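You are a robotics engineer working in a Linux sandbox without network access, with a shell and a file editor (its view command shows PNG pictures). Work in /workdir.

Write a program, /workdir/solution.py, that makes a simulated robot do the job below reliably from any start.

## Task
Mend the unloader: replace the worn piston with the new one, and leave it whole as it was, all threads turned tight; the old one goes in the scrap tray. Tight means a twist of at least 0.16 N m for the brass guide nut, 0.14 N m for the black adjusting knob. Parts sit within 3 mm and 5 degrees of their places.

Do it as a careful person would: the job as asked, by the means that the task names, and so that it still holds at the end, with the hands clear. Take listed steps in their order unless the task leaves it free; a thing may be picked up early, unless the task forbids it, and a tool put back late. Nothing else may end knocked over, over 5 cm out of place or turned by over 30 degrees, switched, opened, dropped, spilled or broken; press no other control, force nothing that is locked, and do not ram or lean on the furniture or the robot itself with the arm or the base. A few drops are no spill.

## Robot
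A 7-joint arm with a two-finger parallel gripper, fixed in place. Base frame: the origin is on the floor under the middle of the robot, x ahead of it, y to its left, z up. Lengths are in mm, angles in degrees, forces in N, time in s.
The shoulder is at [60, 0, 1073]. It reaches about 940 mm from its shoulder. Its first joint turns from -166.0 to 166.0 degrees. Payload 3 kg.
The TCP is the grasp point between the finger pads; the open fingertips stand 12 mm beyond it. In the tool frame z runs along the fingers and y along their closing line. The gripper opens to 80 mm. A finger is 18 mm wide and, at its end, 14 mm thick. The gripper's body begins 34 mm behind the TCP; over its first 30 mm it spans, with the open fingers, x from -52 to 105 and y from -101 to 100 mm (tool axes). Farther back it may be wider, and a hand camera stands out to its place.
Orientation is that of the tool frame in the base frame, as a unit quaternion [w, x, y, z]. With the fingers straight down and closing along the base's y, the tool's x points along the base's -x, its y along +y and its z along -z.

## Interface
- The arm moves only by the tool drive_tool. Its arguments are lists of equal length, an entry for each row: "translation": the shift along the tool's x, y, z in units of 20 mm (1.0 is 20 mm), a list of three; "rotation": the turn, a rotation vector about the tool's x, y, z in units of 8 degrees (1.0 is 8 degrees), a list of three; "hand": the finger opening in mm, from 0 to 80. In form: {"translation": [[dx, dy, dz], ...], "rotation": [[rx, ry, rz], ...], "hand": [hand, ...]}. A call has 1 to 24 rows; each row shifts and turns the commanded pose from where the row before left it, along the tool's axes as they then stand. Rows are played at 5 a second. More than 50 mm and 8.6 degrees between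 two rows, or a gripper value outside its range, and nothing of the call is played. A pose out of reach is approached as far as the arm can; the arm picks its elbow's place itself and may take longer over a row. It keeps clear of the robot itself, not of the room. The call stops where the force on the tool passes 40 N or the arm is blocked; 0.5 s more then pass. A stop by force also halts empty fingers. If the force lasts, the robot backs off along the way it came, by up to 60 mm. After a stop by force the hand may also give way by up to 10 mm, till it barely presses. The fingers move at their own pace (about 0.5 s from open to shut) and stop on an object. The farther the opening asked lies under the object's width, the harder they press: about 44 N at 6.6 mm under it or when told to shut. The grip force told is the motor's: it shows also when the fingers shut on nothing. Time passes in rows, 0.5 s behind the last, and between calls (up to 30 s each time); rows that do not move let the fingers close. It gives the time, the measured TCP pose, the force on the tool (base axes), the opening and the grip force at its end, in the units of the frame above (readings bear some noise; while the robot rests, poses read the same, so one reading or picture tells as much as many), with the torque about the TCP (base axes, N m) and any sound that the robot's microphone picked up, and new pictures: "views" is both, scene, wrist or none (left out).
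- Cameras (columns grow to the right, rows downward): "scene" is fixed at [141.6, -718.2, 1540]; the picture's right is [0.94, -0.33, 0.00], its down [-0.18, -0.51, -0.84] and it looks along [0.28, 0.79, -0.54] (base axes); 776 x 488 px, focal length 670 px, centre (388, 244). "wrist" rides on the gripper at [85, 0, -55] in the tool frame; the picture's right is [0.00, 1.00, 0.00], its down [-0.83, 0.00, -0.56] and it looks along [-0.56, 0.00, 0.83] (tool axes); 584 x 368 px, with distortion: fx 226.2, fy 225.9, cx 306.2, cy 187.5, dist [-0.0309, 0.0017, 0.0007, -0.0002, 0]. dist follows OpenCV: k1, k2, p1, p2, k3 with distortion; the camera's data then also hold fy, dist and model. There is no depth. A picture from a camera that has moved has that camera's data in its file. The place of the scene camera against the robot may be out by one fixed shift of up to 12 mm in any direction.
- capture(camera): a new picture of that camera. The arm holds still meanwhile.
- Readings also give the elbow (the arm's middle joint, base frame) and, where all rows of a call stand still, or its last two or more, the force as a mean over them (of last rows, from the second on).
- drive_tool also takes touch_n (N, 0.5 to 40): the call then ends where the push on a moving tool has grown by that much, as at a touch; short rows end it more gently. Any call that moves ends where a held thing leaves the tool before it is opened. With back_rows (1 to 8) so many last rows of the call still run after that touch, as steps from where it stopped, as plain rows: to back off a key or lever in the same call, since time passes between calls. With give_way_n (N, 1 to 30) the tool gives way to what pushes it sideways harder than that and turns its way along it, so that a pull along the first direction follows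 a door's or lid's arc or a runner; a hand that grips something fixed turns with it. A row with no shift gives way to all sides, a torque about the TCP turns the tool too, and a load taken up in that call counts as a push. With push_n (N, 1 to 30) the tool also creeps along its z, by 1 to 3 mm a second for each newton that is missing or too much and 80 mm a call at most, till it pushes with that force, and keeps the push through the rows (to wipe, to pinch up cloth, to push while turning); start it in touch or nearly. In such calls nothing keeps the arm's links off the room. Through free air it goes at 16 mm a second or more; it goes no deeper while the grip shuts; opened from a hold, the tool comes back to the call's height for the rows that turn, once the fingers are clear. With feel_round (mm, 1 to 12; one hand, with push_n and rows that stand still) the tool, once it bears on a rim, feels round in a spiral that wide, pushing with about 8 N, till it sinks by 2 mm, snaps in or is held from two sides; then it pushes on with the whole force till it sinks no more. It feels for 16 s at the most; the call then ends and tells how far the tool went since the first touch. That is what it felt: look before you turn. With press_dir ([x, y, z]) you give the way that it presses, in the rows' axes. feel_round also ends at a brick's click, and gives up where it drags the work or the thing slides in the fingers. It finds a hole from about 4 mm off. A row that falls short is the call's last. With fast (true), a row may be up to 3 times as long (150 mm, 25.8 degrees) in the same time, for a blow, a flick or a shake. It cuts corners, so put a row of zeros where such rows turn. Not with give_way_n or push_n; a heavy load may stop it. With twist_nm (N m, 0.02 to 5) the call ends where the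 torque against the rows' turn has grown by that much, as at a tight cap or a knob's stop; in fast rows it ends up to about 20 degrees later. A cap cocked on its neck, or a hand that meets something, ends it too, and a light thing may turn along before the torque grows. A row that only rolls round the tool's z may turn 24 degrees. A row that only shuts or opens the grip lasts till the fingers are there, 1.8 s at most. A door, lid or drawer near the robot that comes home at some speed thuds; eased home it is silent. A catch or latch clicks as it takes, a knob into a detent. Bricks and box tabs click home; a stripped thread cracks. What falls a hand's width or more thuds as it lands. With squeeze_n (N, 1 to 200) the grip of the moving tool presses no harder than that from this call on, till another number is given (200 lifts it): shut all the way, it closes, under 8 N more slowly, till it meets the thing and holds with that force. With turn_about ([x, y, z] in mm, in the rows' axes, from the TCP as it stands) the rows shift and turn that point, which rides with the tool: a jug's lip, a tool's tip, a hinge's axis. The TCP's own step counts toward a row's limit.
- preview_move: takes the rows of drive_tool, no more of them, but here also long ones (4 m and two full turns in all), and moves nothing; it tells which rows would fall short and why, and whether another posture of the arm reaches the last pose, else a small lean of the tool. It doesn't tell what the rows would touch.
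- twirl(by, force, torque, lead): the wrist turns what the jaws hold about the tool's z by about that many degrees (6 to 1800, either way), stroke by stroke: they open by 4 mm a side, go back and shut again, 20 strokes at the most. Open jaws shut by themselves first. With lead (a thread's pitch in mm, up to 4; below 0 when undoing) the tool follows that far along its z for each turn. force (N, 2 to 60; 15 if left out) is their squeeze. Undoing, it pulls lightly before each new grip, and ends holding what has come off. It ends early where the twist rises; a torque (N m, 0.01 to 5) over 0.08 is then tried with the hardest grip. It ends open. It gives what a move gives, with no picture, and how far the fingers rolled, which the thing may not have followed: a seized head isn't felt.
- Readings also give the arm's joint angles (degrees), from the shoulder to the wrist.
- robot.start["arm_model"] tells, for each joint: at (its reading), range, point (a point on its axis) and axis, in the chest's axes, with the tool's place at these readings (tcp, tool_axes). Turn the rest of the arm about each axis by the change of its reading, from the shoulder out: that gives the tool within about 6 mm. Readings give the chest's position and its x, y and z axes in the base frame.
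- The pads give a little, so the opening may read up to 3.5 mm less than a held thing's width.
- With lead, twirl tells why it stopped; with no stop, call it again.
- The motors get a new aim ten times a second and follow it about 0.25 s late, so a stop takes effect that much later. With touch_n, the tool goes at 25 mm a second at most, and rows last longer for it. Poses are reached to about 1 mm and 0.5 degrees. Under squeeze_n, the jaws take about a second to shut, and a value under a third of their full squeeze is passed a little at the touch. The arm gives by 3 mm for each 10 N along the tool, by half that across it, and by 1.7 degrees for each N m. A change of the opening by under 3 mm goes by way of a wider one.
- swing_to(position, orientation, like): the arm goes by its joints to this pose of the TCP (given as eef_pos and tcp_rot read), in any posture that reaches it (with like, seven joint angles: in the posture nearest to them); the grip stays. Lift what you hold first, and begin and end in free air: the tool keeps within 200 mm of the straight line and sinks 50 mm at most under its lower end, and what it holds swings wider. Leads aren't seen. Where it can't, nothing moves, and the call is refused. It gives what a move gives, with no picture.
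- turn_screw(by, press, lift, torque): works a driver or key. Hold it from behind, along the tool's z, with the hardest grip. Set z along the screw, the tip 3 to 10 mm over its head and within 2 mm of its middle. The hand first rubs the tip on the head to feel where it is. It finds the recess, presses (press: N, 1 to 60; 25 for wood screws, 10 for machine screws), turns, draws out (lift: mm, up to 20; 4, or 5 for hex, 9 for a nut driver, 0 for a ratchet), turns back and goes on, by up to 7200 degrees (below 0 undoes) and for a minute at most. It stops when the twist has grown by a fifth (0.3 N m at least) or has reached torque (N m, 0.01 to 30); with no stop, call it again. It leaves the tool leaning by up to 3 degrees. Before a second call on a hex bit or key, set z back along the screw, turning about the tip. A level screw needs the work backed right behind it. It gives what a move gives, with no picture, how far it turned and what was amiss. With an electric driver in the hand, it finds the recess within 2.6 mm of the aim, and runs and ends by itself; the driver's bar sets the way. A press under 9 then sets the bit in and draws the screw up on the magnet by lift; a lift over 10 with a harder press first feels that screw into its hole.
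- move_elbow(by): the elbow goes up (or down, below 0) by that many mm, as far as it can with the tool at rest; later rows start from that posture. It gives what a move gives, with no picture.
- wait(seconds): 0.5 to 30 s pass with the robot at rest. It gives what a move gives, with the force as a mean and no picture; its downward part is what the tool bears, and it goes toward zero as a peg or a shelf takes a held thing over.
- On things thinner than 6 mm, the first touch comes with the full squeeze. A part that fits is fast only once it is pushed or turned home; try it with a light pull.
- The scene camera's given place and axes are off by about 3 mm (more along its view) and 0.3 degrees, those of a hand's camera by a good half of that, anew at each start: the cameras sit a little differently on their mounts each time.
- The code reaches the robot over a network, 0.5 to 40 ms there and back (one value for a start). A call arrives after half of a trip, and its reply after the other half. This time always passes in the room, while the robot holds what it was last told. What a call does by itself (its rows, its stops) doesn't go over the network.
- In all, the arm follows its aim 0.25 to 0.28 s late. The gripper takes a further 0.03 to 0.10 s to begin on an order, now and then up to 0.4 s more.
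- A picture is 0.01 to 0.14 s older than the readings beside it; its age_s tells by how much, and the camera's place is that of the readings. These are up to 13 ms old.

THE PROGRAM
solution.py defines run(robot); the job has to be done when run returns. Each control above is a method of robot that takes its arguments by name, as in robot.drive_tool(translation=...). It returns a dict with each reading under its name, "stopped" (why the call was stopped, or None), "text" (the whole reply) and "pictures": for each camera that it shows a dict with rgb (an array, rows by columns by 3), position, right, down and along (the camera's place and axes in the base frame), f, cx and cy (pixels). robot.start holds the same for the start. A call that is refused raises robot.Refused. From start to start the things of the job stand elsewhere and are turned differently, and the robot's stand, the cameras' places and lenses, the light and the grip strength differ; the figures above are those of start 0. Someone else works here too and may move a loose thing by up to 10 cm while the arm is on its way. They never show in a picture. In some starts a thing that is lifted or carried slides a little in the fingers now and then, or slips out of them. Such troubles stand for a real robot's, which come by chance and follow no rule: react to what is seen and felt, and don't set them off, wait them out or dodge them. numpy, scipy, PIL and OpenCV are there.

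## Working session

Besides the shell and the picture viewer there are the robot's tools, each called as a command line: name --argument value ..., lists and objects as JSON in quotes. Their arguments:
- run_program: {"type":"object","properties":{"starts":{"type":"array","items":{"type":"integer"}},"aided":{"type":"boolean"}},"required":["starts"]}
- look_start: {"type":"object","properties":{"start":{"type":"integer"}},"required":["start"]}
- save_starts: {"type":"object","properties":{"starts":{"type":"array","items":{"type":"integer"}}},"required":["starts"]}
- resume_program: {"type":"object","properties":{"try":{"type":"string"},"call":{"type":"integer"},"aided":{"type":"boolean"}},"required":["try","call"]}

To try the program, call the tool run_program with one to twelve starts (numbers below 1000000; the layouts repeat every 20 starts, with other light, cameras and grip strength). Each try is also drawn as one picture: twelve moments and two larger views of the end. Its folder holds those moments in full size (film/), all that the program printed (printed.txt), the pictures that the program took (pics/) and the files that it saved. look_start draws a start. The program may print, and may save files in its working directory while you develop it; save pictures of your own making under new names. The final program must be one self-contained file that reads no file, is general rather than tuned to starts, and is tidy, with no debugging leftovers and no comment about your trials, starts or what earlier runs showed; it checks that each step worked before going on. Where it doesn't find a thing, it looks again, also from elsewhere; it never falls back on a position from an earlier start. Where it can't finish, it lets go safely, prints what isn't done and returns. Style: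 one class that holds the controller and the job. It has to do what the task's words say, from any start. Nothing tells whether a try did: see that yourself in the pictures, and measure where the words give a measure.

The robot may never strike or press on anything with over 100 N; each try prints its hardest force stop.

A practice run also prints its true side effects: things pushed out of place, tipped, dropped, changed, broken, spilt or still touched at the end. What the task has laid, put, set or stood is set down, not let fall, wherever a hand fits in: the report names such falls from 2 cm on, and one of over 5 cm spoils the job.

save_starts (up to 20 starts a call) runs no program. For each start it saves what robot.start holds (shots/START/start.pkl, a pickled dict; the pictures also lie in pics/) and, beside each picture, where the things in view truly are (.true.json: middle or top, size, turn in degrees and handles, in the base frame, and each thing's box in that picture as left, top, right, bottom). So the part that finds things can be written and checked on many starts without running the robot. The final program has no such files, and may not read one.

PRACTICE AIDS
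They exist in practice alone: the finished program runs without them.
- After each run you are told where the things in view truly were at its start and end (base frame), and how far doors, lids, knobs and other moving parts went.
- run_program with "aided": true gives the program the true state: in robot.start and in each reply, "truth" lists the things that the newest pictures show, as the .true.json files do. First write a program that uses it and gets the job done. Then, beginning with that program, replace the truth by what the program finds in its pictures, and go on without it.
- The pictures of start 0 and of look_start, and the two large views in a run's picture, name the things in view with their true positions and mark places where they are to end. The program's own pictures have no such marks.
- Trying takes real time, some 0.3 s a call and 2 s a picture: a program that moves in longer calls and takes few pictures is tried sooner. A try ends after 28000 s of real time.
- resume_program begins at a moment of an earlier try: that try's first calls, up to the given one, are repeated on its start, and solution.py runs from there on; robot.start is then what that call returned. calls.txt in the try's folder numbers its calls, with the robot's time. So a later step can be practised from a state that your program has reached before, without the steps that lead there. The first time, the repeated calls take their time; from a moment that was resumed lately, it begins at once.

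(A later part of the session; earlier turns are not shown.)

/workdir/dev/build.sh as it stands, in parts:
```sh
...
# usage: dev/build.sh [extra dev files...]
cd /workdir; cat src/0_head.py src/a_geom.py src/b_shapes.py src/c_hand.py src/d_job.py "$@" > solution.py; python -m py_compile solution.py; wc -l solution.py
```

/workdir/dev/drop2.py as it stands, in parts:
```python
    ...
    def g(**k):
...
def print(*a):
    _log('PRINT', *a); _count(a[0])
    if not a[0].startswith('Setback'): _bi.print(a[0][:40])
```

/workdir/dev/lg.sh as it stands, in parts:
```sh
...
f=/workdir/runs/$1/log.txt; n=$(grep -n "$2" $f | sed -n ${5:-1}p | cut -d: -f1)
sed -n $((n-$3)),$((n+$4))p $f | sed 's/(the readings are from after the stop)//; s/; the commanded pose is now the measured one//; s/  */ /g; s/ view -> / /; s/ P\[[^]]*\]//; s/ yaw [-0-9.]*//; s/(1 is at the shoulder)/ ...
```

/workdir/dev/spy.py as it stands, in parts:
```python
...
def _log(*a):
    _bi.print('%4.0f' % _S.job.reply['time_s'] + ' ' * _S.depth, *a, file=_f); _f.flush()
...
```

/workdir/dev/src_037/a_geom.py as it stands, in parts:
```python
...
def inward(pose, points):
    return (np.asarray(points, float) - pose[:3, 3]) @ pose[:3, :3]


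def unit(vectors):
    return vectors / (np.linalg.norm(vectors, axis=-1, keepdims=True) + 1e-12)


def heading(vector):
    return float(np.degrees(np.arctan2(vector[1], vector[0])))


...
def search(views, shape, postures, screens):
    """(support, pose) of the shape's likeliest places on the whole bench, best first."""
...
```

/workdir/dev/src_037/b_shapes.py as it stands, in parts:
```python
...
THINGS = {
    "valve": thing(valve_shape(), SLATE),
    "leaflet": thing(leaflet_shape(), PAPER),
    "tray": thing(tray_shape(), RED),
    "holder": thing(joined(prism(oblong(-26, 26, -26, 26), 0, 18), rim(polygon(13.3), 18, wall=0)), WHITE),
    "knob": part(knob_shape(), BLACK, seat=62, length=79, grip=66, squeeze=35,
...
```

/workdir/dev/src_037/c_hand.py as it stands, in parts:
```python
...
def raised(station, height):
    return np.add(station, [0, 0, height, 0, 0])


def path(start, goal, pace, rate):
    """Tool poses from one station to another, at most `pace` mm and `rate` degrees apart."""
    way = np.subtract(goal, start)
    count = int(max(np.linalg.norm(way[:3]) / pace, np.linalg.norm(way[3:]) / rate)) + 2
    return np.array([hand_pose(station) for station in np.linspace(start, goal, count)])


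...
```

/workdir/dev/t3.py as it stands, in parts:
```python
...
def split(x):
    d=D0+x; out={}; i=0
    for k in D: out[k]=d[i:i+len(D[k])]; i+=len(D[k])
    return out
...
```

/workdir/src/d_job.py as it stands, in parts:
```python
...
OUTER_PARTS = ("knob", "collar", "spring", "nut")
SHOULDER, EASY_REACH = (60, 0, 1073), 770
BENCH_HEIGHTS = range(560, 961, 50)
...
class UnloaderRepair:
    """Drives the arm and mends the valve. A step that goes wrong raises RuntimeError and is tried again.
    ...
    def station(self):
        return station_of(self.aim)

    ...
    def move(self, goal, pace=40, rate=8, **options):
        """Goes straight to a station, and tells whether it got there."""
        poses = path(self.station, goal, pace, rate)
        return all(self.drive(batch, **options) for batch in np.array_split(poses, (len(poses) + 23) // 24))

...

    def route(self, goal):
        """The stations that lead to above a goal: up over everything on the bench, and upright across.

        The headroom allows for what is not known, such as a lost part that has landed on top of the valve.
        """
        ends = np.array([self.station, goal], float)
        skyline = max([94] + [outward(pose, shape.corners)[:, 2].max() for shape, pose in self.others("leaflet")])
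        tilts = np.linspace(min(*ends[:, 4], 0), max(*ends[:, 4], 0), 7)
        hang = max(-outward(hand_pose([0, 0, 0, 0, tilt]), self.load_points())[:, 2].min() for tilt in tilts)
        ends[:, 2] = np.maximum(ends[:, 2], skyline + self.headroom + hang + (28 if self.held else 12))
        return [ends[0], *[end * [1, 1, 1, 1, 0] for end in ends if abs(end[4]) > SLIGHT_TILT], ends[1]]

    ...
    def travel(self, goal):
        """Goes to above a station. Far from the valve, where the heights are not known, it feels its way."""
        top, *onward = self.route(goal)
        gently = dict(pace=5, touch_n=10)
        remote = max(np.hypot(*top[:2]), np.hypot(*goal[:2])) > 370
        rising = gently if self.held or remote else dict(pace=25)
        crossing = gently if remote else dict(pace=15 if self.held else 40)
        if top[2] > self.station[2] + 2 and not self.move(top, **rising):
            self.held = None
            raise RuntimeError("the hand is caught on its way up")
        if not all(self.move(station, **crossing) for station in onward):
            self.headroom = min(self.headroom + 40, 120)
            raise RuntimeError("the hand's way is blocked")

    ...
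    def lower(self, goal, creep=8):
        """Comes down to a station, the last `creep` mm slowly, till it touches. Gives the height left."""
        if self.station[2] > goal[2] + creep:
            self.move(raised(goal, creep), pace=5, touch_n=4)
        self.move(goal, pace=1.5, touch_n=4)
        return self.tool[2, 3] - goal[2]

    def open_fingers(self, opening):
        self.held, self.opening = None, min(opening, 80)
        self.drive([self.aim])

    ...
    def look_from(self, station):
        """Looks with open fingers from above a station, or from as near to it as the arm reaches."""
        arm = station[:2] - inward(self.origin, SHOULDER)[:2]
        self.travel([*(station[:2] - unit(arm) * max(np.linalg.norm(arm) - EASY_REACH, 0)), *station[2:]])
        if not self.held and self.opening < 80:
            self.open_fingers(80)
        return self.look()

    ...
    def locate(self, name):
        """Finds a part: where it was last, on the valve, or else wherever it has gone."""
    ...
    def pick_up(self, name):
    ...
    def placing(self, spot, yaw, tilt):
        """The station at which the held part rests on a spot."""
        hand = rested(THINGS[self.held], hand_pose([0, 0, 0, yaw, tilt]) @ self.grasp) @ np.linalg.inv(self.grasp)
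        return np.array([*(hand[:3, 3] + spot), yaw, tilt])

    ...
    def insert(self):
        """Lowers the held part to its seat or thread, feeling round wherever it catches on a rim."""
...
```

```bash
cd /workdir; sed -n 282,400p runs/042_start368/log.txt | sed 's/(the readings are from after the stop)//; s/; the commanded pose is now the measured one//; s/  */ /g; s/ view -> / /; s/ P\[[^]]*\]//; s/ yaw [-0-9.]*//; s/(1 is at the shoulder)//' | cut -c1-260
```

```text
 816 > put_on nut call 422
 820 look 85 [-120.6 -318.5 153.7 -0.1 0. ] J 42 -29 -67 168 -50 35 22
 820 sight nut True s=0.52 [-121.1 -320.4 11.5] lean 0 hd 60 TRUE [-120.8 -319.9 11.3] tilt 0 
 820 > pick_up nut call 424
 820 plan_grasp nut -> ([-121.1 -320.4 29. 0.2 0. ],29,30,20.0) 
 828 lower [-121.1 -320.4 49. 0.2 0. ] 2 -> -0.4 [-121.2 -319.9 48.6 0.4 -0.1] F[-0.5, 1.2, 0.1] Tz0.02 w49.9 g0.1 
 829 look 86 [-121.2 -319.7 48.6 0.4 -0.1] J 30 17 -27 161 68 8 -64
 829 sight nut False s=0.00 TRUE [-197.9 -266. 11.3] tilt 0 
 829 PRINT Setback: the nut is no longer where it was
 829 > put_on nut call 430
 836 look 87 [ -1. 0.9 156.7 0.2 0. ] J 111 62 -83 132 72 67 -15
 836 sight nut False s=0.11 TRUE [-197.9 -266. 11.3] tilt 0 
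 838 look 88 [ -0. 0.6 155.5 0.2 0. ] J 111 62 -83 132 72 67 -15
 838 sight nut False s=0.09 TRUE [-197.9 -266. 11.3] tilt 0 
 841 look 89 [ 1.4 -1. 156.4 59.8 0.1] J 110 55 -81 132 67 61 -73
 841 sight nut False s=0.11 TRUE [-197.9 -266. 11.3] tilt 0 
 843 look 90 [ 1.5 -0.8 155.4 59.8 0.1] J 110 55 -80 132 67 61 -73
 843 sight nut False s=0.13 TRUE [-197.9 -266. 11.3] tilt 0 
 847 look 91 [-127.7 -39.6 251.3 -0.1 -0.1] J 74 -30 -41 158 -26 48 54
 850 look 92 [-128.5 -258.7 247.8 -0.1 -0.1] J 44 -53 -51 167 -45 62 32
 854 look 93 [ 49.3 -81.7 229.3 90.1 -0.2] J 116 -36 -94 131 -45 56 -39
 858 look 94 [ -0.4 18.6 227.7 170. 0.1] J 128 -50 -90 130 -58 65 -99
 864 look 95 [-131.3 150.1 249.2 -0.1 -0. ] J 140 -6 -87 135 -8 46 59
 864 search [(0.25, [-198.0, -266.0, 12.0], 0), (0.25, [-198.0, -266.0, 12.0], 0), (0.25, [-198.0, -266.0, 12.0], 0), (0.25, [-198.0, -266.0, 12.0], 0)] 9s
 864 * drive_tool out of reach, approached as far as the arm can: row 14 (row 14: the arm would meet the robot's body; short by 27.0 mm and 8.0 degrees) [0.3, 0.4, 0.8] [-0.03, -0.01, 0.02] call 451 {} [ 317.1 -113.2 93.7] [ -0. 0. -130.]
 878 PRINT Setback: the hand's way is blocked
 886 > put_on nut call 455
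 889 look 96 [ 0.9 -2.1 197.4 -0.1 0.2] J -9 7 39 137 -7 38 35
 889 sight nut False s=0.17 TRUE [-197.9 -266. 11.3] tilt 0 
 890 look 97 [ 1. -0.7 196.3 0.1 0.2] J -9 7 39 137 -7 38 35
 890 sight nut False s=0.17 TRUE [-197.9 -266. 11.3] tilt 0 
 894 look 98 [ -0.7 1. 196.4 60.3 0.4] J -13 7 43 137 -8 38 -24
 894 sight nut False s=0.15 TRUE [-197.9 -266. 11.3] tilt 0 
 895 look 99 [ -0.6 1. 196.4 60.3 0.4] J -13 7 43 137 -8 38 -24
 895 sight nut False s=0.16 TRUE [-197.9 -266. 11.3] tilt 0 
 898 look 100 [-129.7 -39. 249.6 0.1 0.3] J -7 -31 44 157 28 49 14
 901 look 101 [-129.2 -262.5 252.8 0.1 0.3] J -20 -40 20 169 17 51 -15
 905 look 102 [ 49.4 -80.7 229.8 89.9 0.2] J -5 3 25 134 -2 43 -69
 909 look 103 [ -0.6 19.6 228.9 170. -0.2] J 0 4 32 134 -3 43 -136
 915 look 104 [-130. 149.5 248.2 0.1 0.2] J 13 0 40 135 1 45 52
 915 search [(0.26, [-198.0, -266.0, 12.0], 0), (0.26, [-198.0, -266.0, 12.0], 0), (0.26, [-198.0, -266.0, 12.0], 0), (0.25, [-198.0, -266.0, 12.0], 0)] 10s
 915 * drive_tool out of reach, approached as far as the arm can: row 15 (row 15: the arm would meet the robot's body; short by 25.0 mm and 7.0 degrees) [-0.6, -0.1, 0.1] [-0.01, -0.01, 0.01] call 474 {} [ 317.4 -112.7 53.5] [ 0. -0. -130.]
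 930 PRINT Setback: the hand's way is blocked
 940 > put_on nut call 478
 942 look 105 [ 0.1 -0.3 236.7 -0.2 -0. ] J -9 1 39 136 -1 44 31
 942 sight nut False s=0.19 TRUE [-197.9 -266. 11.3] tilt 0 
 943 look 106 [ -1.2 -0.5 237.2 -0.1 -0. ] J -9 0 39 136 -1 44 31
 943 sight nut False s=0.19 TRUE [-197.9 -266. 11.3] tilt 0 
 947 look 107 [ 0.3 -0.3 235.8 59.9 0.1] J -8 1 39 136 -1 43 -29
 947 sight nut False s=0.17 TRUE [-197.9 -266. 11.3] tilt 0 
 948 look 108 [ 0.3 -0.3 235.8 59.9 0.1] J -8 1 39 136 -1 43 -29
 948 sight nut False s=0.18 TRUE [-197.9 -266. 11.3] tilt 0 
 952 look 109 [-130.4 -39.7 249.1 -0.4 -0.3] J -4 -30 42 158 26 48 16
 954 look 110 [-130. -261.5 249.5 -0.2 -0. ] J -18 -39 18 169 15 49 -13
 958 look 111 [ 52.8 -80.7 237.8 89.7 -0.2] J -2 3 22 133 -1 44 -70
 962 look 112 [ -0.1 19.5 236.8 170. 0.2] J 3 2 29 134 -2 44 -136
 968 look 113 [-131.7 150.9 250.3 -0.2 -0.1] J 15 0 38 135 0 46 53
 968 search [(0.25, [-198.0, -266.0, 12.0], 0), (0.25, [-198.0, -266.0, 12.0], 0), (0.25, [-198.0, -266.0, 12.0], 0), (0.24, [-198.0, -266.0, 12.0], 0)] 8s
 968 * drive_tool out of reach, approached as far as the arm can: row 17 (row 17: the arm would meet the robot's body; short by 15.0 mm and 5.0 degrees) [-0.4, -0.5, 0.2] [0.0, -0.03, -0.02] call 497 {} [ 317.3 -113.3 13.8] [ -0. 0. -130.]
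 982 PRINT Setback: the hand's way is blocked
 992 > put_on nut call 501
 994 look 114 [ -1.8 -1.7 275.4 -0.2 -0.1] J -9 -4 38 134 4 49 28
 994 sight nut False s=0.21 TRUE [-197.9 -266. 11.3] tilt 0 
 996 look 115 [ -1.1 -0.8 276.3 -0.2 -0.1] J -9 -4 38 134 4 49 28
 996 sight nut True s=0.23 [-0. -0. 74.9] lean 0 hd 1 TRUE [-197.9 -266. 11.3] tilt 0 
 996 > pick_up nut call 505
1008 lower (0,0,95.0,1.4,0) 10 -> 3.1 [ 0.7 -0.2 98.1 1.3 -0.1] F[0.0, 0.8, 0.4] Tz-0.01 w50.2 g0.1 
1008 > unscrew nut call 510
1011 PRINT Setback: the fingers missed the nut
1012 lower (0.3,0.2,0,1.4,-0.0) 300 -> 99.0 [ 0.8 -0.2 99. 1.3 -0.1] F[-0.4, 0.4, 0.9] Tz-0.02 w11.8 g29.0 
1013 > put_on nut call 515
1018 look 116 [ 1. -0.2 276.8 0.2 -0.1] J -6 -4 36 134 3 49 28
1018 sight nut False s=0.20 TRUE [-197.9 -266. 11.3] tilt 0 
1020 look 117 [ -0. 0.4 275.8 0.2 -0.1] J -6 -4 36 134 3 49 28
1020 sight nut False s=0.21 TRUE [-197.9 -266. 11.3] tilt 0 
1023 look 118 [ 0.1 -0.9 276.3 60. 0. ] J -3 -4 33 134 3 49 -32
1023 sight nut False s=0.20 TRUE [-197.9 -266. 11.3] tilt 0 
1025 look 119 [ 0.1 -0.9 276.3 59.8 0. ] J -3 -4 33 134 3 49 -32
1025 sight nut False s=0.19 TRUE [-197.9 -266. 11.3] tilt 0 
1028 look 120 [-130. -39. 274.8 0.1 -0.2] J -2 -32 38 156 25 53 16
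1031 look 121 [-129.4 -259.9 275.6 0.1 -0.2] J -16 -42 15 167 13 55 -12
1035 look 122 [ 50.1 -79.2 276.4 89.9 -0.1] J 2 -1 18 132 1 50 -71
1038 look 123 [ -0.2 19.7 276. 169.7 0.2] J 10 -2 22 132 1 49 -138
1044 look 124 [-129.1 150.4 275.9 -0.2 0. ] J 15 -3 38 133 3 49 51
1044 search [(0.24, [-198.0, -266.0, 12.0], 0), (0.24, [-198.0, -266.0, 12.0], 0), (0.24, [-198.0, -266.0, 12.0], 0), (0.23, [-198.0, -266.0, 12.0], 0)] 12s
1062 look 125 [-197.3 -264.8 277.6 129.9 -0.1] J 36 -76 -44 173 -42 81 -98
1066 look 126 [-197.7 -264.7 275.9 44.7 -0.1] J 36 -76 -44 174 -43 81 -13
1070 look 127 [-198.9 -264.8 276.3 -39.9 -0. ] J 37 -77 -44 174 -43 82 72
1070 study nut [-197.5 -265.6] -> () s=0.33 [-197.4 -265.5 11.6] lean 4 hd 2 TRUE [-197.9 -266. 11.3] tilt 0
1070 > pick_up nut call 541
1070 * preview_move would fall short: row 4, 5 (row 4: the arm would meet the robot's body; short by 113.0 mm and 0.0 degrees; another posture of the arm reaches the last pose)
1070 * preview_move would fall short: row 3, 4 (row 3: the arm would meet the robot's body; short by 97.0 mm and 0.0 degrees; another posture of the arm reaches the last pose)
1070 * preview_move would fall short: row 5, 6 (row 5: the arm would meet the robot's body; short by 95.0 mm and 0.0 degrees; another posture of the arm reaches the last pose)
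1070 * preview_move would fall short: row 7, 8 (row 7: the arm would meet the robot's body; short by 95.0 mm and 0.0 degrees; another posture of the arm reaches the last pose)
1070 * preview_move would fall short: row 8, 9 (row 8: the arm would meet the robot's body; short by 94.0 mm and 0.0 degrees; another posture of the arm reaches the last pose)
1070 * preview_move would fall short: row 3, 4, 5 (row 3: joint 2, 4 at its end ; short by 2.0 mm and 20.0 degrees; another posture of the arm reaches the last pose)
1070 * preview_move would fall short: row 4, 5 (row 4: the arm would meet the robot's body; short by 38.0 mm and 0.0 degrees; another posture of the arm reaches the last pose)
1070 * preview_move would fall short: row 4, 5 (row 4: the arm would meet the robot's body; short by 113.0 mm and 0.0 degrees; another posture of the arm reaches the last pose)
1070 * preview_move would fall short: row 2, 3, 4 (row 2: the arm would meet the robot's body; short by 0.0 mm and 6.0 degrees; another posture of the arm reaches the last pose)
1070 * preview_move would fall short: row 3, 4 (row 3: the arm would meet the robot's body; short by 66.0 mm and 0.0 degrees; another posture of the arm reaches the last pose)
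1070 * preview_move would fall short: row 3, 4 (row 3: the arm would meet the robot's body; short by 97.0 mm and 0.0 degrees; another posture of the arm reaches the last pose)
1070 * preview_move would fall short: row 3, 4, 5, 6 (row 3: the arm would meet the robot's body; short by 0.0 mm and 36.0 degrees; another posture of the arm reaches the last pose)
1070 * preview_move would fall short: row 5, 6 (row 5: the arm would meet the robot's body; short by 71.0 mm and 0.0 degrees; another posture of the arm reaches the last pose)
1070 * preview_move would fall short: row 5, 6 (row 5: the arm would meet the robot's body; short by 95.0 mm and 0.0 degrees; another posture of the arm reaches the last pose)
1070 * preview_move would fall short: row 3, 4, 5, 6, 7, 8 (row 3: the arm would meet the robot's body; short by 0.0 mm and 28.0 degrees; another posture of the arm reaches the last pose)
1070 * preview_move would fall short: row 6, 7, 8 (row 6: the arm would meet the robot's body; short by 1.0 mm and 16.0 degrees; another posture of the arm reaches the last pose)
1070 * preview_move would fall short: row 7, 8 (row 7: the arm would meet the robot's body; short by 95.0 mm and 0.0 degrees; another posture of the arm reaches the last pose)
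1070 * preview_move would fall short: row 3, 4, 5, 6, 7, 8, 9 (row 3: the arm would meet the robot's body; short by 0.0 mm and 34.0 degrees; another posture of the arm reaches the last pose)
1070 * preview_move would fall short: row 6, 7, 8, 9 (row 6: joint 2, 4 at its end ; short by 2.0 mm and 7.0 degrees; another posture of the arm reaches the last pose)
1070 * preview_move would fall short: row 8, 9 (row 8: the arm would meet the robot's body; short by 94.0 mm and 0.0 degrees; another posture of the arm reaches the last pose)
1070 * preview_move would fall short: row 3, 4, 5 (row 3: joint 2, 4 at its end ; short by 2.0 mm and 20.0 degrees; another posture of the arm reaches the last pose)
1070 * preview_move would fall short: row 4, 5 (row 4: the arm would meet the robot's body; short by 38.0 mm and 0.0 degrees; another posture of the arm reaches the last pose)
1070 * preview_move would fall short: row 2, 3, 4, 5 (row 2: joint 2, 4 at its end ; short by 3.0 mm and 9.0 degrees; another posture of the arm reaches the last pose)
1070 * preview_move would fall short: row 5 (row 5: the arm would meet the robot's body; short by 118.0 mm and 0.0 degrees; another posture of the arm reaches the last pose)
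1070 * preview_move would fall short: row 2, 3, 4 (row 2: the arm would meet the robot's body; short by 0.0 mm and 6.0 degrees; another posture of the arm reaches the last pose)
1070 * preview_move would fall short: row 3, 4 (row 3: the arm would meet the robot's body; short by 66.0 mm and 0.0 degrees; another posture of the arm reaches the last pose)
1070 * preview_move would fall short: row 4 (row 4: the arm would meet the robot's body; short by 124.0 mm and 0.0 degrees; another posture of the arm reaches the last pose)
1070 * preview_move would fall short: row 2, 3, 4 (row 2: joint 2, 4 at its end ; short by 2.0 mm and 14.0 degrees; another posture of the arm reaches the last pose)
1070 * preview_move would fall short: row 3, 4, 5, 6 (row 3: the arm would meet the robot's body; short by 0.0 mm and 36.0 degrees; another posture of the arm reaches the last pose)
```

```bash
cd /workdir; grep -n "calibrate" runs/042_start368/log.txt | cut -c1-200; sed -n 400,2600p runs/042_start368/log.txt | sed 's/(the readings are from after the stop)//; s/; the commanded pose is now the measured one//; s/  */ /g; s/ view -> / /; s/ P\[[^]]*\]//; s/ yaw [-0-9.]*//; s/(1 is at the shoulder)//' | cut -c1-260 | awk '/preview_move/{n++; if (n<4) print; next} {if(n) print "   ("n" previews)"; n=0; print}' | head -60
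```

```text
8:  31 calibrate -> True [490.1 249.8 721.7] -0.06 [ 84.9  -0.2 -54.2] TRUE [ -0.1   0.2 101.3] tilt 0 yaw -90.0 
1070 * preview_move would fall short: row 3, 4, 5, 6 (row 3: the arm would meet the robot's body; short by 0.0 mm and 36.0 degrees; another posture of the arm reaches the last pose)
1070 * preview_move would fall short: row 5, 6 (row 5: the arm would meet the robot's body; short by 71.0 mm and 0.0 degrees; another posture of the arm reaches the last pose)
1070 * preview_move would fall short: row 2, 3, 4, 5, 6 (row 2: joint 2, 4 at its end ; short by 2.0 mm and 7.0 degrees; another posture of the arm reaches the last pose)
   (12 previews)
1070 plan_grasp nut -> ([-197.4 -265.5 29.1 1.9 30. ],29,30,20.0) 
1092 lower [-197.4 -265.5 49.1 1.9 30. ] 2 -> -0.2 [-197.7 -264.7 49. 1.8 29.8] F[0.4, 0.4, 0.0] Tz0.02 w50.1 g0.0 
1093 look 128 [-197.6 -264.7 49. 1.8 29.8] J 87 -53 -111 158 -66 68 43
1093 sight nut True s=0.54 [-197.3 -265.6 11.6] lean 0 hd 1 TRUE [-197.9 -266. 11.3] tilt 0 
1096 lower [-197.3 -265.6 29.1 1.9 30. ] 8 -> 0.1 [-197.1 -265.4 29.3 1.8 30.3] F[0.7, 0.4, -0.6] Tz0.03 w50.1 g0.1 
1097 look 129 [-197.2 -265.5 29.4 1.8 30.3] J 91 -54 -116 156 -68 67 43
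1097 sight nut True s=0.53 [-197.6 -265.7 11.6] lean 0 hd 1 TRUE [-197.9 -266. 11.3] tilt 0 
1098 close_fingers nut 30 -> None [-197.2 -265.5 29.3 1.8 30.3] F[-0.7, -0.3, -0.5] Tz0.01 w29.9 g28.9 
1098 > set_down call 594
1098 * preview_move would fall short: row 2, 3 (row 2: the arm would meet the robot's body; short by 1.0 mm and 9.0 degrees; another posture of the arm reaches the last pose)
1098 * preview_move would fall short: row 2, 3 (row 2: the arm would meet the robot's body; short by 1.0 mm and 9.0 degrees; another posture of the arm reaches the last pose)
1098 * preview_move would fall short: row 2, 3 (row 2: the arm would meet the robot's body; short by 1.0 mm and 9.0 degrees; another posture of the arm reaches the last pose)
   (2168 previews)
1098 PRINT Setback: there is no room to set the nut down
1098 > set_down call 2762
1098 * preview_move would fall short: row 2, 3 (row 2: the arm would meet the robot's body; short by 1.0 mm and 9.0 degrees; another posture of the arm reaches the last pose)
1098 * preview_move would fall short: row 2, 3 (row 2: the arm would meet the robot's body; short by 1.0 mm and 9.0 degrees; another posture of the arm reaches the last pose)
1098 * preview_move would fall short: row 2, 3 (row 2: the arm would meet the robot's body; short by 1.0 mm and 9.0 degrees; another posture of the arm reaches the last pose)
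```

```bash
cd /workdir; python - <<'E'
import pickle, numpy as np
np.set_printoptions(suppress=True, precision=1)
o=pickle.load(open('dev/origins.pk','rb'))
print(type(o), len(o))
items = o.items() if isinstance(o,dict) else enumerate(o)
for k,v in items:
    v=np.array(v)
    sh=(np.array([60,0,1073])-v[:3,3])@v[:3,:3]
    print(k, v[:3,3], round(np.degrees(np.arctan2(v[1,0],v[0,0])),1), 'shoulder in valve frame', sh)
E
```

```text
<class 'dict'> 16
015_start0 [589.8 199.2 721.6] -0.2 shoulder in valve frame [-529.2 -200.8  351.4]
015_start1 [540.1 199.8 721.6] -0.0 shoulder in valve frame [-480.  -199.9  351.4]
015_start6 [689.7 349.6 721.2] 0.0 shoulder in valve frame [-629.9 -349.1  351.8]
015_start8 [490.  249.7 721.6] -0.1 shoulder in valve frame [-429.5 -250.7  351.4]
016_start10 [640.  249.8 721.8] 0.0 shoulder in valve frame [-580.1 -249.6  351.2]
016_start11 [589.9 299.9 721.7] 0.0 shoulder in valve frame [-529.9 -299.8  351.3]
016_start12 [639.8 199.7 721.5] -0.0 shoulder in valve frame [-579.7 -200.   351.5]
016_start13 [690.1 299.9 721.7] -0.1 shoulder in valve frame [-629.8 -300.5  351.3]
016_start14 [540.1 349.9 721.6] 0.0 shoulder in valve frame [-480.3 -349.6  351.4]
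016_start16 [540.2 300.1 721.5] 0.0 shoulder in valve frame [-480.3 -300.   351.5]
016_start2 [589.7 249.9 721.9] 0.1 shoulder in valve frame [-530.3 -248.6  351.1]
016_start3 [590.1 349.8 721.6] -0.0 shoulder in valve frame [-529.9 -350.1  351.4]
016_start4 [590.1 399.9 721.6] -0.1 shoulder in valve frame [-529.7 -400.4  351.4]
016_start5 [539.9 249.9 721.4] 0.0 shoulder in valve frame [-480.  -249.7  351.6]
016_start7 [689.9 249.7 721.3] 0.1 shoulder in valve frame [-630.1 -249.1  351.7]
016_start9 [640.1 249.6 721.3] 0.0 shoulder in valve frame [-580.1 -249.4  351.7]
```

```bash
cd /workdir; python - <<'E'
import glob,re,collections,numpy as np
d=collections.defaultdict(list)
for f in sorted(glob.glob('runs/03[4-9]_*/log.txt')+glob.glob('runs/04*_*/log.txt')):
    h=None
    for l in open(f):
        m=re.search(r'look \d+ \[([^\]]*)\]',l)
        if m: st=[float(x) for x in m.group(1).split()]
        m=re.search(r'sight (.*?) P\[([^\]]*)\] view -> (True|False) s=([-\d.]+).*TRUE \[([^\]]*)\]',l)
        if m:
            p=[float(x) for x in m.group(2).split()]; t=[float(x) for x in m.group(5).split()]
            if np.hypot(*p[:2])<5:
                there=np.hypot(*t[:2])<4
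                d[m.group(1),there,int(st[2]//20*20)].append(float(m.group(4)))
for k in sorted(d): v=np.array(d[k]); print(k,len(v),v.min(),np.median(v),v.max())
E
grep -h "plan_set_down" runs/039_start5*/log.txt | cut -c1-120 | head -24; cat dev/drop2.py; sed -n 1,200p dev/t24.py
```

```text
('collar', np.False_, 160) 104 0.0 0.1 0.13
('collar', np.True_, 140) 11 0.33 0.42 0.48
('collar', np.True_, 160) 78 0.36 0.45 0.5
('knob', np.False_, 160) 83 0.0 0.03 0.12
('knob', np.False_, 200) 11 0.02 0.04 0.12
('knob', np.False_, 220) 62 0.01 0.04 0.08
('knob', np.False_, 240) 2 0.04 0.05500000000000001 0.07
('knob', np.False_, 260) 4 0.05 0.05 0.06
('knob', np.True_, 160) 85 0.34 0.39 0.46
('knob', np.True_, 220) 4 0.42 0.425 0.45
('new piston', np.False_, 100) 1 -0.01 -0.01 -0.01
('new piston', np.False_, 140) 1 0.25 0.25 0.25
('new piston', np.False_, 160) 24 -0.01 0.0 0.02
('new piston', np.False_, 180) 8 -0.01 0.0 -0.0
('new piston', np.True_, 140) 5 0.23 0.26 0.31
('new piston', np.True_, 160) 40 0.2 0.27 0.4
('nut', np.False_, 140) 4 0.09 0.11 0.13
('nut', np.False_, 160) 77 0.08 0.12 0.16
('nut', np.False_, 180) 5 0.13 0.16 0.17
('nut', np.False_, 220) 4 0.17 0.185 0.19
('nut', np.False_, 260) 6 0.19 0.20500000000000002 0.23
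('nut', np.True_, 140) 9 0.37 0.4 0.43
('nut', np.True_, 160) 79 0.36 0.4 0.43
('nut', np.True_, 180) 2 0.41 0.415 0.42
('spring', np.False_, 160) 92 0.0 0.0 0.0
('spring', np.False_, 180) 12 0.0 0.0 0.0
('spring', np.True_, 140) 11 0.43 0.48 0.51
('spring', np.True_, 160) 81 0.29 0.46 0.5
('spring', np.True_, 180) 1 0.42 0.42 0.42
('worn piston', np.False_, 160) 46 -0.01 -0.01 0.01
('worn piston', np.False_, 220) 12 -0.03 -0.02 -0.01
('worn piston', np.True_, 140) 6 0.38 0.43 0.45
('worn piston', np.True_, 160) 41 0.35 0.41 0.44
('worn piston', np.True_, 220) 2 0.32 0.33499999999999996 0.35
 125  plan_set_down -> ([-120.    0.    0.],[-119.6   -0.1   63.4    0.     0. ])  
 161  plan_set_down -> ([-120. -160.    0.],[-120.4 -160.3   15.4    0.     0. ])  
 197  plan_set_down -> ([-120. -240.    0.],[-119.6 -239.1   16.9    0.     0. ])  
 288  plan_set_down -> ([-120. -320.    0.],[-118.8 -320.2   31.2    0.     0. ])  
 326  plan_set_down -> ([-60.  181.6   4. ],[-60.1 181.5  77.7   0.    0. ])  
 609  plan_set_down -> ([-100. -180.    0.],[-104.4 -175.6   19.4  -45.   -30. ])  
 142  plan_set_down -> ([-120.    0.    0.],[-121.    -0.2   65.2    0.     0. ])  
 179  plan_set_down -> ([-120. -160.    0.],[-120.8 -160.5   14.4    0.     0. ])  
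 217  plan_set_down -> ([-120. -240.    0.],[-118.6 -239.8   17.9    0.     0. ])  
 308  plan_set_down -> ([-120. -320.    0.],[-119.9 -320.2   30.2    0.     0. ])  
 348  plan_set_down -> ([-23.  161.8   4. ],[-21.9 162.1  76.1   0.    0. ])  
 130  plan_set_down -> ([-120.    0.    0.],[-119.8   -0.1   65.8    0.     0. ])  
 167  plan_set_down -> ([-120. -160.    0.],[-120.  -160.    15.3    0.     0. ])  
 204  plan_set_down -> ([-120. -240.    0.],[-120.1 -239.5   18.     0.     0. ])  
 297  plan_set_down -> ([-120. -320.    0.],[-120.4 -320.    30.2    0.     0. ])  
 336  plan_set_down -> ([-95.5 196.6   4. ],[-95.6 197.3  78.7   0.    0. ])  
 137  plan_set_down -> ([-120.    0.    0.],[-119.4    0.1   63.3    0.     0. ])  
 182  plan_set_down -> ([-120. -160.    0.],[-120.  -160.2   15.7    0.     0. ])  
 218  plan_set_down -> ([-120. -240.    0.],[-121.2 -241.    17.4    0.     0. ])  
 310  plan_set_down -> ([-120. -320.    0.],[-120.3 -320.    30.8    0.     0. ])  
 355  plan_set_down -> ([-41.3 192.5   4. ],[-42.5 192.   76.7   0.    0. ])  
 136  plan_set_down -> ([-120.    0.    0.],[-120.7   -0.    66.2    0.     0. ])  
 173  plan_set_down -> ([-120. -160.    0.],[-119.5 -160.4   14.5    0.     0. ])  
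 210  plan_set_down -> ([-120. -240.    0.],[-120.3 -240.6   17.7    0.     0. ])  


# ======== dev: deliberate drops while carrying, to exercise the recovery
_rng = np.random.default_rng(); _D = Record(budget={}, last=None)
_P = dict(knob=1, collar=.2, spring=.2, nut=.3); _P['worn piston'] = .6; _P['new piston'] = .4
_orig = _Robot.__getattr__
def _get(s, n):
    f = _orig(s, n)
    if n != 'drive_tool': return f
    def g(**k):
        j = _S.job; key = (j.held, 'new piston' in j.fitted)
        if j.held:
            d = np.cumsum(np.linalg.norm(k['translation'], axis=1) * 20); away = np.hypot(*j.station[:2]); level = abs(np.sum(k['translation'], 0)[2]) * 20 < 0.3 * d[-1]
            if key not in _D.budget and level and d[-1] > 60 and (away < 5 or abs(away - d[-1]) < 5):
                _D.budget[key] = (5 if away < 5 else d[-1] - _rng.uniform(16, 34)) if _rng.random() < _P[j.held] * (1 if away > 5 else 0.5) else 1e9
            if key not in _D.budget: return f(**k)
            if d[-1] > _D.budget[key]:
                r = int(np.argmax(d > _D.budget[key])); _D.budget[key] = 1e9
                k = dict(k); k.pop('touch_n', None)
                for a in ('translation', 'rotation', 'hand'): k[a] = k[a][:r + 1]
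                k['hand'][-1] = j.reply['gripper_width'] + 7
                f(**k); o = f(translation=[[0, 0, 0]], rotation=[[0, 0, 0]], hand=[0.0])
                o['text'] += '\nthe commanded pose is now the measured one'; o['stopped'] = 'dropped'
                _log('DROP', j.held, inward(j.origin, o['eef_pos']), 'call', _S.calls)
                return o
            _D.budget[key] -= d[-1]
        return f(**k)
    return g
_Robot.__getattr__ = _get
def print(*a):
    _log('PRINT', *a); _count(a[0])
    if not a[0].startswith('Setback'): _bi.print(a[0][:40])
"""offline planner chains"""
from vu import *
import multiprocessing as mp, collections
W=[pickle.load(open(sorted(glob.glob(d+'/v*.pkl'))[15],'rb')) for d in sorted(glob.glob('/workdir/runs/02[567]_*'))]
W=[(c['origin'],c['places']) for c in W]
REAL=joined(prism(oblong(-51, 51, -61, 61), 0, 7), prism(oblong(-29, 29, -27, 27), 0, 29),prism(oblong(-21, 21, -23, 23), 0, 55), prism(oblong(-11, 11, -33, 33), 24, 48),prism(oblong(-8, 8, -46, 46), 28, 45),prism(polygon(19), 0, 71),*[prism(polygon(6,6,x,y),0,12) for x,y in lattice((-41,41),(-51,51))])
def chain(a):
    name,seed=a; rng=np.random.default_rng(seed); origin,pl=W[seed%len(W)]
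    j=UnloaderRepair.__new__(UnloaderRepair); j.origin=origin; j.held=None; j.failed_stations=[]; j.spots=BENCH_SPOTS; j.opening=80
    j.reaches=lambda s: np.linalg.norm(outward(origin@hand_pose(s),[0,0,-200])-SHOULDER)<815
    j.places={k:pl[k] for k in ('valve','leaflet','tray','holder')}; j.places['new piston']=pl['holder']@frame(4*UP)
    for n in (*OUTER_PARTS,'worn piston'): j.places[n]=THINGS[n].seat
    back=rng.random()<.4 and name in OUTER_PARTS
    for n in (*OUTER_PARTS,'worn piston'):
        if n==name: break
        j.held=n; j.grasp=np.linalg.inv(hand_pose([0,0,THINGS[n].grip,0,0])); spot,_=j.plan_set_down(); j.places[n]=frame(spot); j.held=None
    if back: j.places['new piston']=THINGS['new piston'].seat; j.places['worn piston']=pl['tray']@frame(4*UP)
    sh=THINGS[name]; c=(10,-140) if name=='new piston' else (-30,50) if name=='worn piston' else (-40,-80)
    while 1:
        lean=180 if name in ('nut','knob') and rng.random()<.4 else 0 if rng.random()<(.4 if name=='collar' else .15) else 94.5 if 'piston' in name else 90
        p=frame([*rng.normal(c,80),0])@rested(sh,frame(yaw=rng.uniform(0,360),lean=lean,spin=sh.flats/2))
        if os.environ.get('NEAR'):
            p=frame([*rng.normal((-10,-15),45),0])@rested(sh,p); m=outward(p,sh.middle)
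            if abs(m[0])<51 and abs(m[1])<61: p=frame(8.4*UP)@p
        q=outward(p,sh.edges[:,0])
        if clear_of(q,[(REAL,np.eye(4))]+j.others(name,'valve'),0.3) and -225<q[:,0].min() and q[:,0].max()<130: break
    j.places[name]=p; log=f"{seed} at {outward(p,sh.middle).round()} lean {lean} hd {heading(p[:,2]):.0f} valve {origin[:2,3].round()}"; t=time.process_time()
    for k in range(7):
        try:
            if not j.plan_grasp(name):
                here=j.places[name][:3,3]; gap=np.linalg.norm(j.places['knob'][:3,3]-here)
                if not 0<gap<150 or not j.plan_grasp('knob'): raise RuntimeError('no grasp')
                j.avoid(here,gap+50); j.held='knob'; j.grasp=np.linalg.inv(hand_pose([0,0,66,0,0])); spot,_=j.plan_set_down(); j.places['knob']=frame(spot); j.held=None; log+=f'\n   knob to {spot}'; continue
            st,h,w,room=j.plan_grasp(name); log+=f"\n   grasp {st.round()} {h} {w} {room}"
            g=squared(np.linalg.inv(hand_pose(st))@j.places[name],h); j.held=name; j.grasp=flipped(sh,g) if sh.reversible and g[2,2]>0 else g
            if leaning(j.grasp)>174: return f'ok{k}',log,time.process_time()-t
            spot,st=j.plan_set_down(); log+=f" down {st.round()} lean {leaning(hand_pose(st)@j.grasp):.0f}"
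            j.places[name]=frame(spot)@rested(sh,settled(hand_pose(st)@j.grasp)); j.held=None
            if name=='worn piston': return 'ok',log,time.process_time()-t
        except RuntimeError as e: return str(e)[:24]+str(k),log,time.process_time()-t
    return 'loop',log,time.process_time()-t
if __name__=='__main__':
    with mp.Pool(2) as P:
        for name in sys.argv[3:] or ('new piston','worn piston',*OUTER_PARTS):
            R=P.map(chain,[(name,s) for s in range(int(sys.argv[1]))],1)
            print(name,dict(collections.Counter(r[0] for r in R)),'cpu max %.0f mean %.0f'%(max(r[2] for r in R),np.mean([r[2] for r in R])),flush=True)
            for r in [r for r in R if r[0][:2]!='ok'][:int(sys.argv[2])]: print('  ',r[0],'\n'.join(r[1].split('\n')[:3]))
```

```bash
cd /workdir; cat dev/ed.py; cp -r src dev/src_042; python - <<'E'
import re
p='src/d_job.py'; s=open(p).read()
def sub(a,b):
    global s
    assert s.count(a)==1,(s.count(a),a); s=s.replace(a,b)
sub("SHOULDER, EASY_REACH = (60, 0, 1073), 770","SHOULDER, EASY_REACH = (60, 0, 1073), (305, 770)")
sub('''    def route(self, goal):
''','''    def within_reach(self, station):
        """The nearest station at which the upright hand is neither too close to the robot nor too far out."""
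        shoulder = inward(self.origin, SHOULDER)[:2]
        arm = station[:2] - shoulder
        return np.array([*(shoulder + unit(arm) * np.clip(np.linalg.norm(arm), *EASY_REACH)), *station[2:4], 0])

    def route(self, goal):
''')
sub("*[end * [1, 1, 1, 1, 0] for end in ends if","*[self.within_reach(end) for end in ends if")
sub('''            self.headroom = min(self.headroom + 40, 120)
''','''            self.headroom = 80 if self.reply["stopped"] else self.headroom
''')
sub('''        arm = station[:2] - inward(self.origin, SHOULDER)[:2]
        self.travel([*(station[:2] - unit(arm) * max(np.linalg.norm(arm) - EASY_REACH, 0)), *station[2:]])
''','''        self.travel(self.within_reach(station))
''')
open(p,'w').write(s)
E
grep -h "out of reach" runs/04*/log.txt | head -5 | cut -c1-250; grep -n "out of reach" -B1 -A1 runs/042_start368/calls.txt | head -10 | cut -c1-300; sed -n 450,452p runs/042_start368/calls.txt | cut -c1-400
```

```text
def sub(path,*pairs):
    s=open('/workdir/'+path).read()
    for a,b in zip(pairs[::2],pairs[1::2]):
        assert s.count(a)==1,(s.count(a),a)
        s=s.replace(a,b)
    open('/workdir/'+path,'w').write(s)
def between(path,a,b,new):
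    s=open('/workdir/'+path).read(); i=s.index(a); j=s.index(b,i+1) if b else len(s)
    open('/workdir/'+path,'w').write(s[:i]+new+s[j:])
 864     * drive_tool out of reach, approached as far as the arm can: row 14 (row 14: the arm would meet the robot's body; short by 27.0 mm and 8.0 degrees) [0.3, 0.4, 0.8] [-0.03, -0.01, 0.02] call 451 {} [ 317.1 -113.2   93.7] [  -0.    0. -130.]
 915     * drive_tool out of reach, approached as far as the arm can: row 15 (row 15: the arm would meet the robot's body; short by 25.0 mm and 7.0 degrees) [-0.6, -0.1, 0.1] [-0.01, -0.01, 0.01] call 474 {} [ 317.4 -112.7   53.5] [   0.   -0. -130.]
 968     * drive_tool out of reach, approached as far as the arm can: row 17 (row 17: the arm would meet the robot's body; short by 15.0 mm and 5.0 degrees) [-0.4, -0.5, 0.2] [0.0, -0.03, -0.02] call 497 {} [ 317.3 -113.3   13.8] [  -0.    0. -130.]
1024      * drive_tool out of reach, approached as far as the arm can: row 19 (row 19: joint 1 at its end (1 is at the shoulder); short by 10.0 mm and 7.0 degrees) [-1.3, 0.5, 0.4] [0.02, -0.01, 0.02] call 484 {} [-85.5  89.  -20. ] [ -0.  -0. 170.]
450 864.1 s drive_tool
451 877.9 s drive_tool
452 879.2 s drive_tool
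```

```bash
cd /workdir; python - <<'E'
import sys; sys.path.insert(0,'dev')
from ed import *
sub('src/d_job.py','''            self.headroom = 80 if self.reply["stopped"] else self.headroom
''','''            if self.reply["stopped"]:
                self.headroom = min(self.headroom + 60, 120)
''')
E
cat > dev/near.py <<'E'


# ======== dev: the harness itself carries parts toward the robot, unknown to the job, to exercise the near reach
_rng = np.random.default_rng(); _N = Record(done=False)
_put_on, _grasps = UnloaderRepair.put_on, UnloaderRepair.grasps
def _put_on2(j, name):
    if not _N.done:
        _N.done = True
        for n in _rng.choice(['nut', 'spring', 'collar', 'knob'], 1, p=[.35, .25, .25, .15]):
            n = str(n); old = j.locate(n).copy(); sh = inward(j.origin, SHOULDER)
            a = np.radians(heading(sh - old[:3, 3]) + _rng.uniform(-25, 25)); new = old[:3, 3] * [1, 1, 0] + 97 * np.array([np.cos(a), np.sin(a), 0])
            UnloaderRepair.grasps = lambda s, m: [g for g in _grasps(s, m) if g[1][4] == 30 and abs(g[1][3]) < 32]
            try: j.pick_up(n)
            finally: UnloaderRepair.grasps = _grasps
            st = j.placing(new, j.station[3], 30)
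            j.move(raised(j.station, 12), pace=3); j.move(raised(st, 12), pace=8); j.lower(raised(st, -10), 30)
            j.open_fingers(j.reply['gripper_width'] + 4); j.open_fingers(THINGS[n].width + 20)
            j.move(raised(j.station, 130), pace=10); j.move([*old[:2, 3], 170, 0, 0]); j.places[n] = old
            _log('DROP moved', n, new, 'from shoulder %.0f' % np.hypot(*(new - sh)[:2]))
    return _put_on(j, name)
UnloaderRepair.put_on = _put_on2
_drive = UnloaderRepair.drive
def _drive2(j, *a, **k):
    r = _drive(j, *a, **k)
    if 'out of reach' in j.reply['text']: _log('PRINT stopped=', j.reply['stopped'])
    return r
UnloaderRepair.drive = _drive2
E
dev/build.sh dev/spy.py dev/near.py
```

```text
1358 solution.py
```

run_program --starts '[708,728,748,768,701,705]' --aided true

```text
start 708: the program ran to its end; ended at 947 s after 483 calls; force stops 0; side effects: none; picture: runs/043_start708/film.png
truly, at the start (base frame, mm): new piston middle [510.0, 60.0, 772.0], turned -90.0 degrees; black adjusting knob middle [490.0, 250.0, 823.0], turned -90.0 degrees; scrap top [449.0, 441.0, 726.0], turned -108.0 degrees; brass hose union middle [460.0, -244.0, 737.0], turned -110.0 degrees; black spray gun middle [553.0, -87.0, 738.0], turned -80.0 degrees; brass hose nipple middle [320.0, -212.0, 739.0], turned -50.0 degrees; black filter housing middle [720.0, -34.0, 766.0], turned -90.0 degrees
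truly, at the end (base frame, mm): black adjusting knob middle [490.0, 250.0, 823.0], turned -90.0 degrees; worn piston middle [452.0, 441.0, 772.0], turned -90.0 degrees; scrap top [449.0, 441.0, 726.0], turned -108.0 degrees; scrap tray middle [449.0, 441.0, 737.0], turned -108.0 degrees; unloader leaflet middle [687.0, 356.0, 855.0], turned -88.0 degrees
The unloader is mended.

start 728: the program ran to its end; ended at 968 s after 599 calls; force stops 0; side effects: none; picture: runs/043_start728/film.png
truly, at the start (base frame, mm): new piston middle [510.0, 60.0, 772.0], turned -90.0 degrees; black adjusting knob middle [490.0, 250.0, 823.0], turned -90.0 degrees; scrap top [449.0, 441.0, 726.0], turned -108.0 degrees; scrap tray middle [449.0, 441.0, 737.0], turned -108.0 degrees; unloader leaflet middle [687.0, 356.0, 855.0], turned -88.0 degrees
truly, at the end (base frame, mm): black adjusting knob middle [490.0, 250.0, 823.0], turned -88.0 degrees; worn piston middle [448.0, 443.0, 772.0], turned -90.0 degrees; scrap top [449.0, 441.0, 726.0], turned -108.0 degrees; scrap tray middle [449.0, 441.0, 737.0], turned -108.0 degrees; unloader leaflet middle [687.0, 356.0, 855.0], turned -88.0 degrees
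Setback: the collar slipped out of the fingers
Setback: the collar is no longer where it was
The unloader is mended.

start 748: the program ran to its end; ended at 915 s after 498 calls; force stops 0; side effects: none; picture: runs/043_start748/film.png
truly, at the start (base frame, mm): new piston middle [510.0, 60.0, 772.0], turned -90.0 degrees; black adjusting knob middle [490.0, 250.0, 823.0], turned -90.0 degrees; scrap top [449.0, 442.0, 726.0], turned -108.0 degrees; scrap tray middle [449.0, 442.0, 737.0], turned -108.0 degrees
truly, at the end (base frame, mm): black adjusting knob middle [490.0, 250.0, 823.0], turned -89.0 degrees; worn piston middle [450.0, 442.0, 772.0], turned -90.0 degrees; scrap top [449.0, 442.0, 726.0], turned -108.0 degrees; scrap tray middle [449.0, 442.0, 737.0], turned -108.0 degrees; unloader leaflet middle [687.0, 356.0, 855.0], turned -88.0 degrees
The unloader is mended.

start 768: the program ran to its end; ended at 875 s after 490 calls; force stops 0; side effects: none; picture: runs/043_start768/film.png
truly, at the start (base frame, mm): new piston middle [510.0, 60.0, 772.0], turned -90.0 degrees; black adjusting knob middle [490.0, 250.0, 823.0], turned -90.0 degrees; scrap top [449.0, 442.0, 726.0], turned -108.0 degrees; black spray gun middle [553.0, -87.0, 738.0], turned -80.0 degrees; black filter housing middle [720.0, -33.0, 766.0], turned -90.0 degrees; brass hose nipple middle [320.0, -212.0, 739.0], turned -50.0 degrees
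truly, at the end (base frame, mm): black adjusting knob middle [490.0, 250.0, 823.0], turned -93.0 degrees; worn piston middle [450.0, 442.0, 772.0], turned -90.0 degrees; scrap top [449.0, 442.0, 726.0], turned -108.0 degrees; scrap tray middle [449.0, 442.0, 737.0], turned -108.0 degrees; unloader leaflet middle [687.0, 356.0, 855.0], turned -88.0 degrees
The unloader is mended.

start 701: the program ran to its end; ended at 990 s after 518 calls; force stops 0; side effects: none; picture: runs/043_start701/film.png
truly, at the start (base frame, mm): new piston middle [560.0, 10.0, 772.0], turned -90.0 degrees; black adjusting knob middle [540.0, 200.0, 823.0], turned -90.0 degrees; scrap top [447.0, 409.0, 726.0], turned -87.0 degrees; scrap tray middle [447.0, 409.0, 737.0], turned -87.0 degrees; unloader leaflet middle [744.0, 294.0, 855.0], turned -87.0 degrees
truly, at the end (base frame, mm): black adjusting knob middle [540.0, 200.0, 823.0], turned -88.0 degrees; worn piston middle [448.0, 410.0, 772.0], turned -90.0 degrees; scrap top [447.0, 409.0, 726.0], turned -87.0 degrees; scrap tray middle [447.0, 409.0, 737.0], turned -87.0 degrees; unloader leaflet middle [744.0, 294.0, 855.0], turned -87.0 degrees
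Setback: the spring slipped out of the fingers
The unloader is mended.

start 705: the program ran to its end; ended at 835 s after 448 calls; force stops 0; side effects: none; picture: runs/043_start705/film.png
truly, at the start (base frame, mm): new piston middle [560.0, 60.0, 772.0], turned -90.0 degrees; black adjusting knob middle [540.0, 250.0, 823.0], turned -90.0 degrees; scrap top [520.0, 447.0, 726.0], turned -109.0 degrees; scrap tray middle [520.0, 447.0, 737.0], turned -109.0 degrees
truly, at the end (base frame, mm): black adjusting knob middle [540.0, 250.0, 823.0], turned -90.0 degrees; worn piston middle [521.0, 448.0, 772.0], turned -90.0 degrees; scrap top [520.0, 447.0, 726.0], turned -109.0 degrees; scrap tray middle [520.0, 447.0, 737.0], turned -109.0 degrees; unloader leaflet middle [747.0, 358.0, 855.0], turned -91.0 degrees
The unloader is mended.
```

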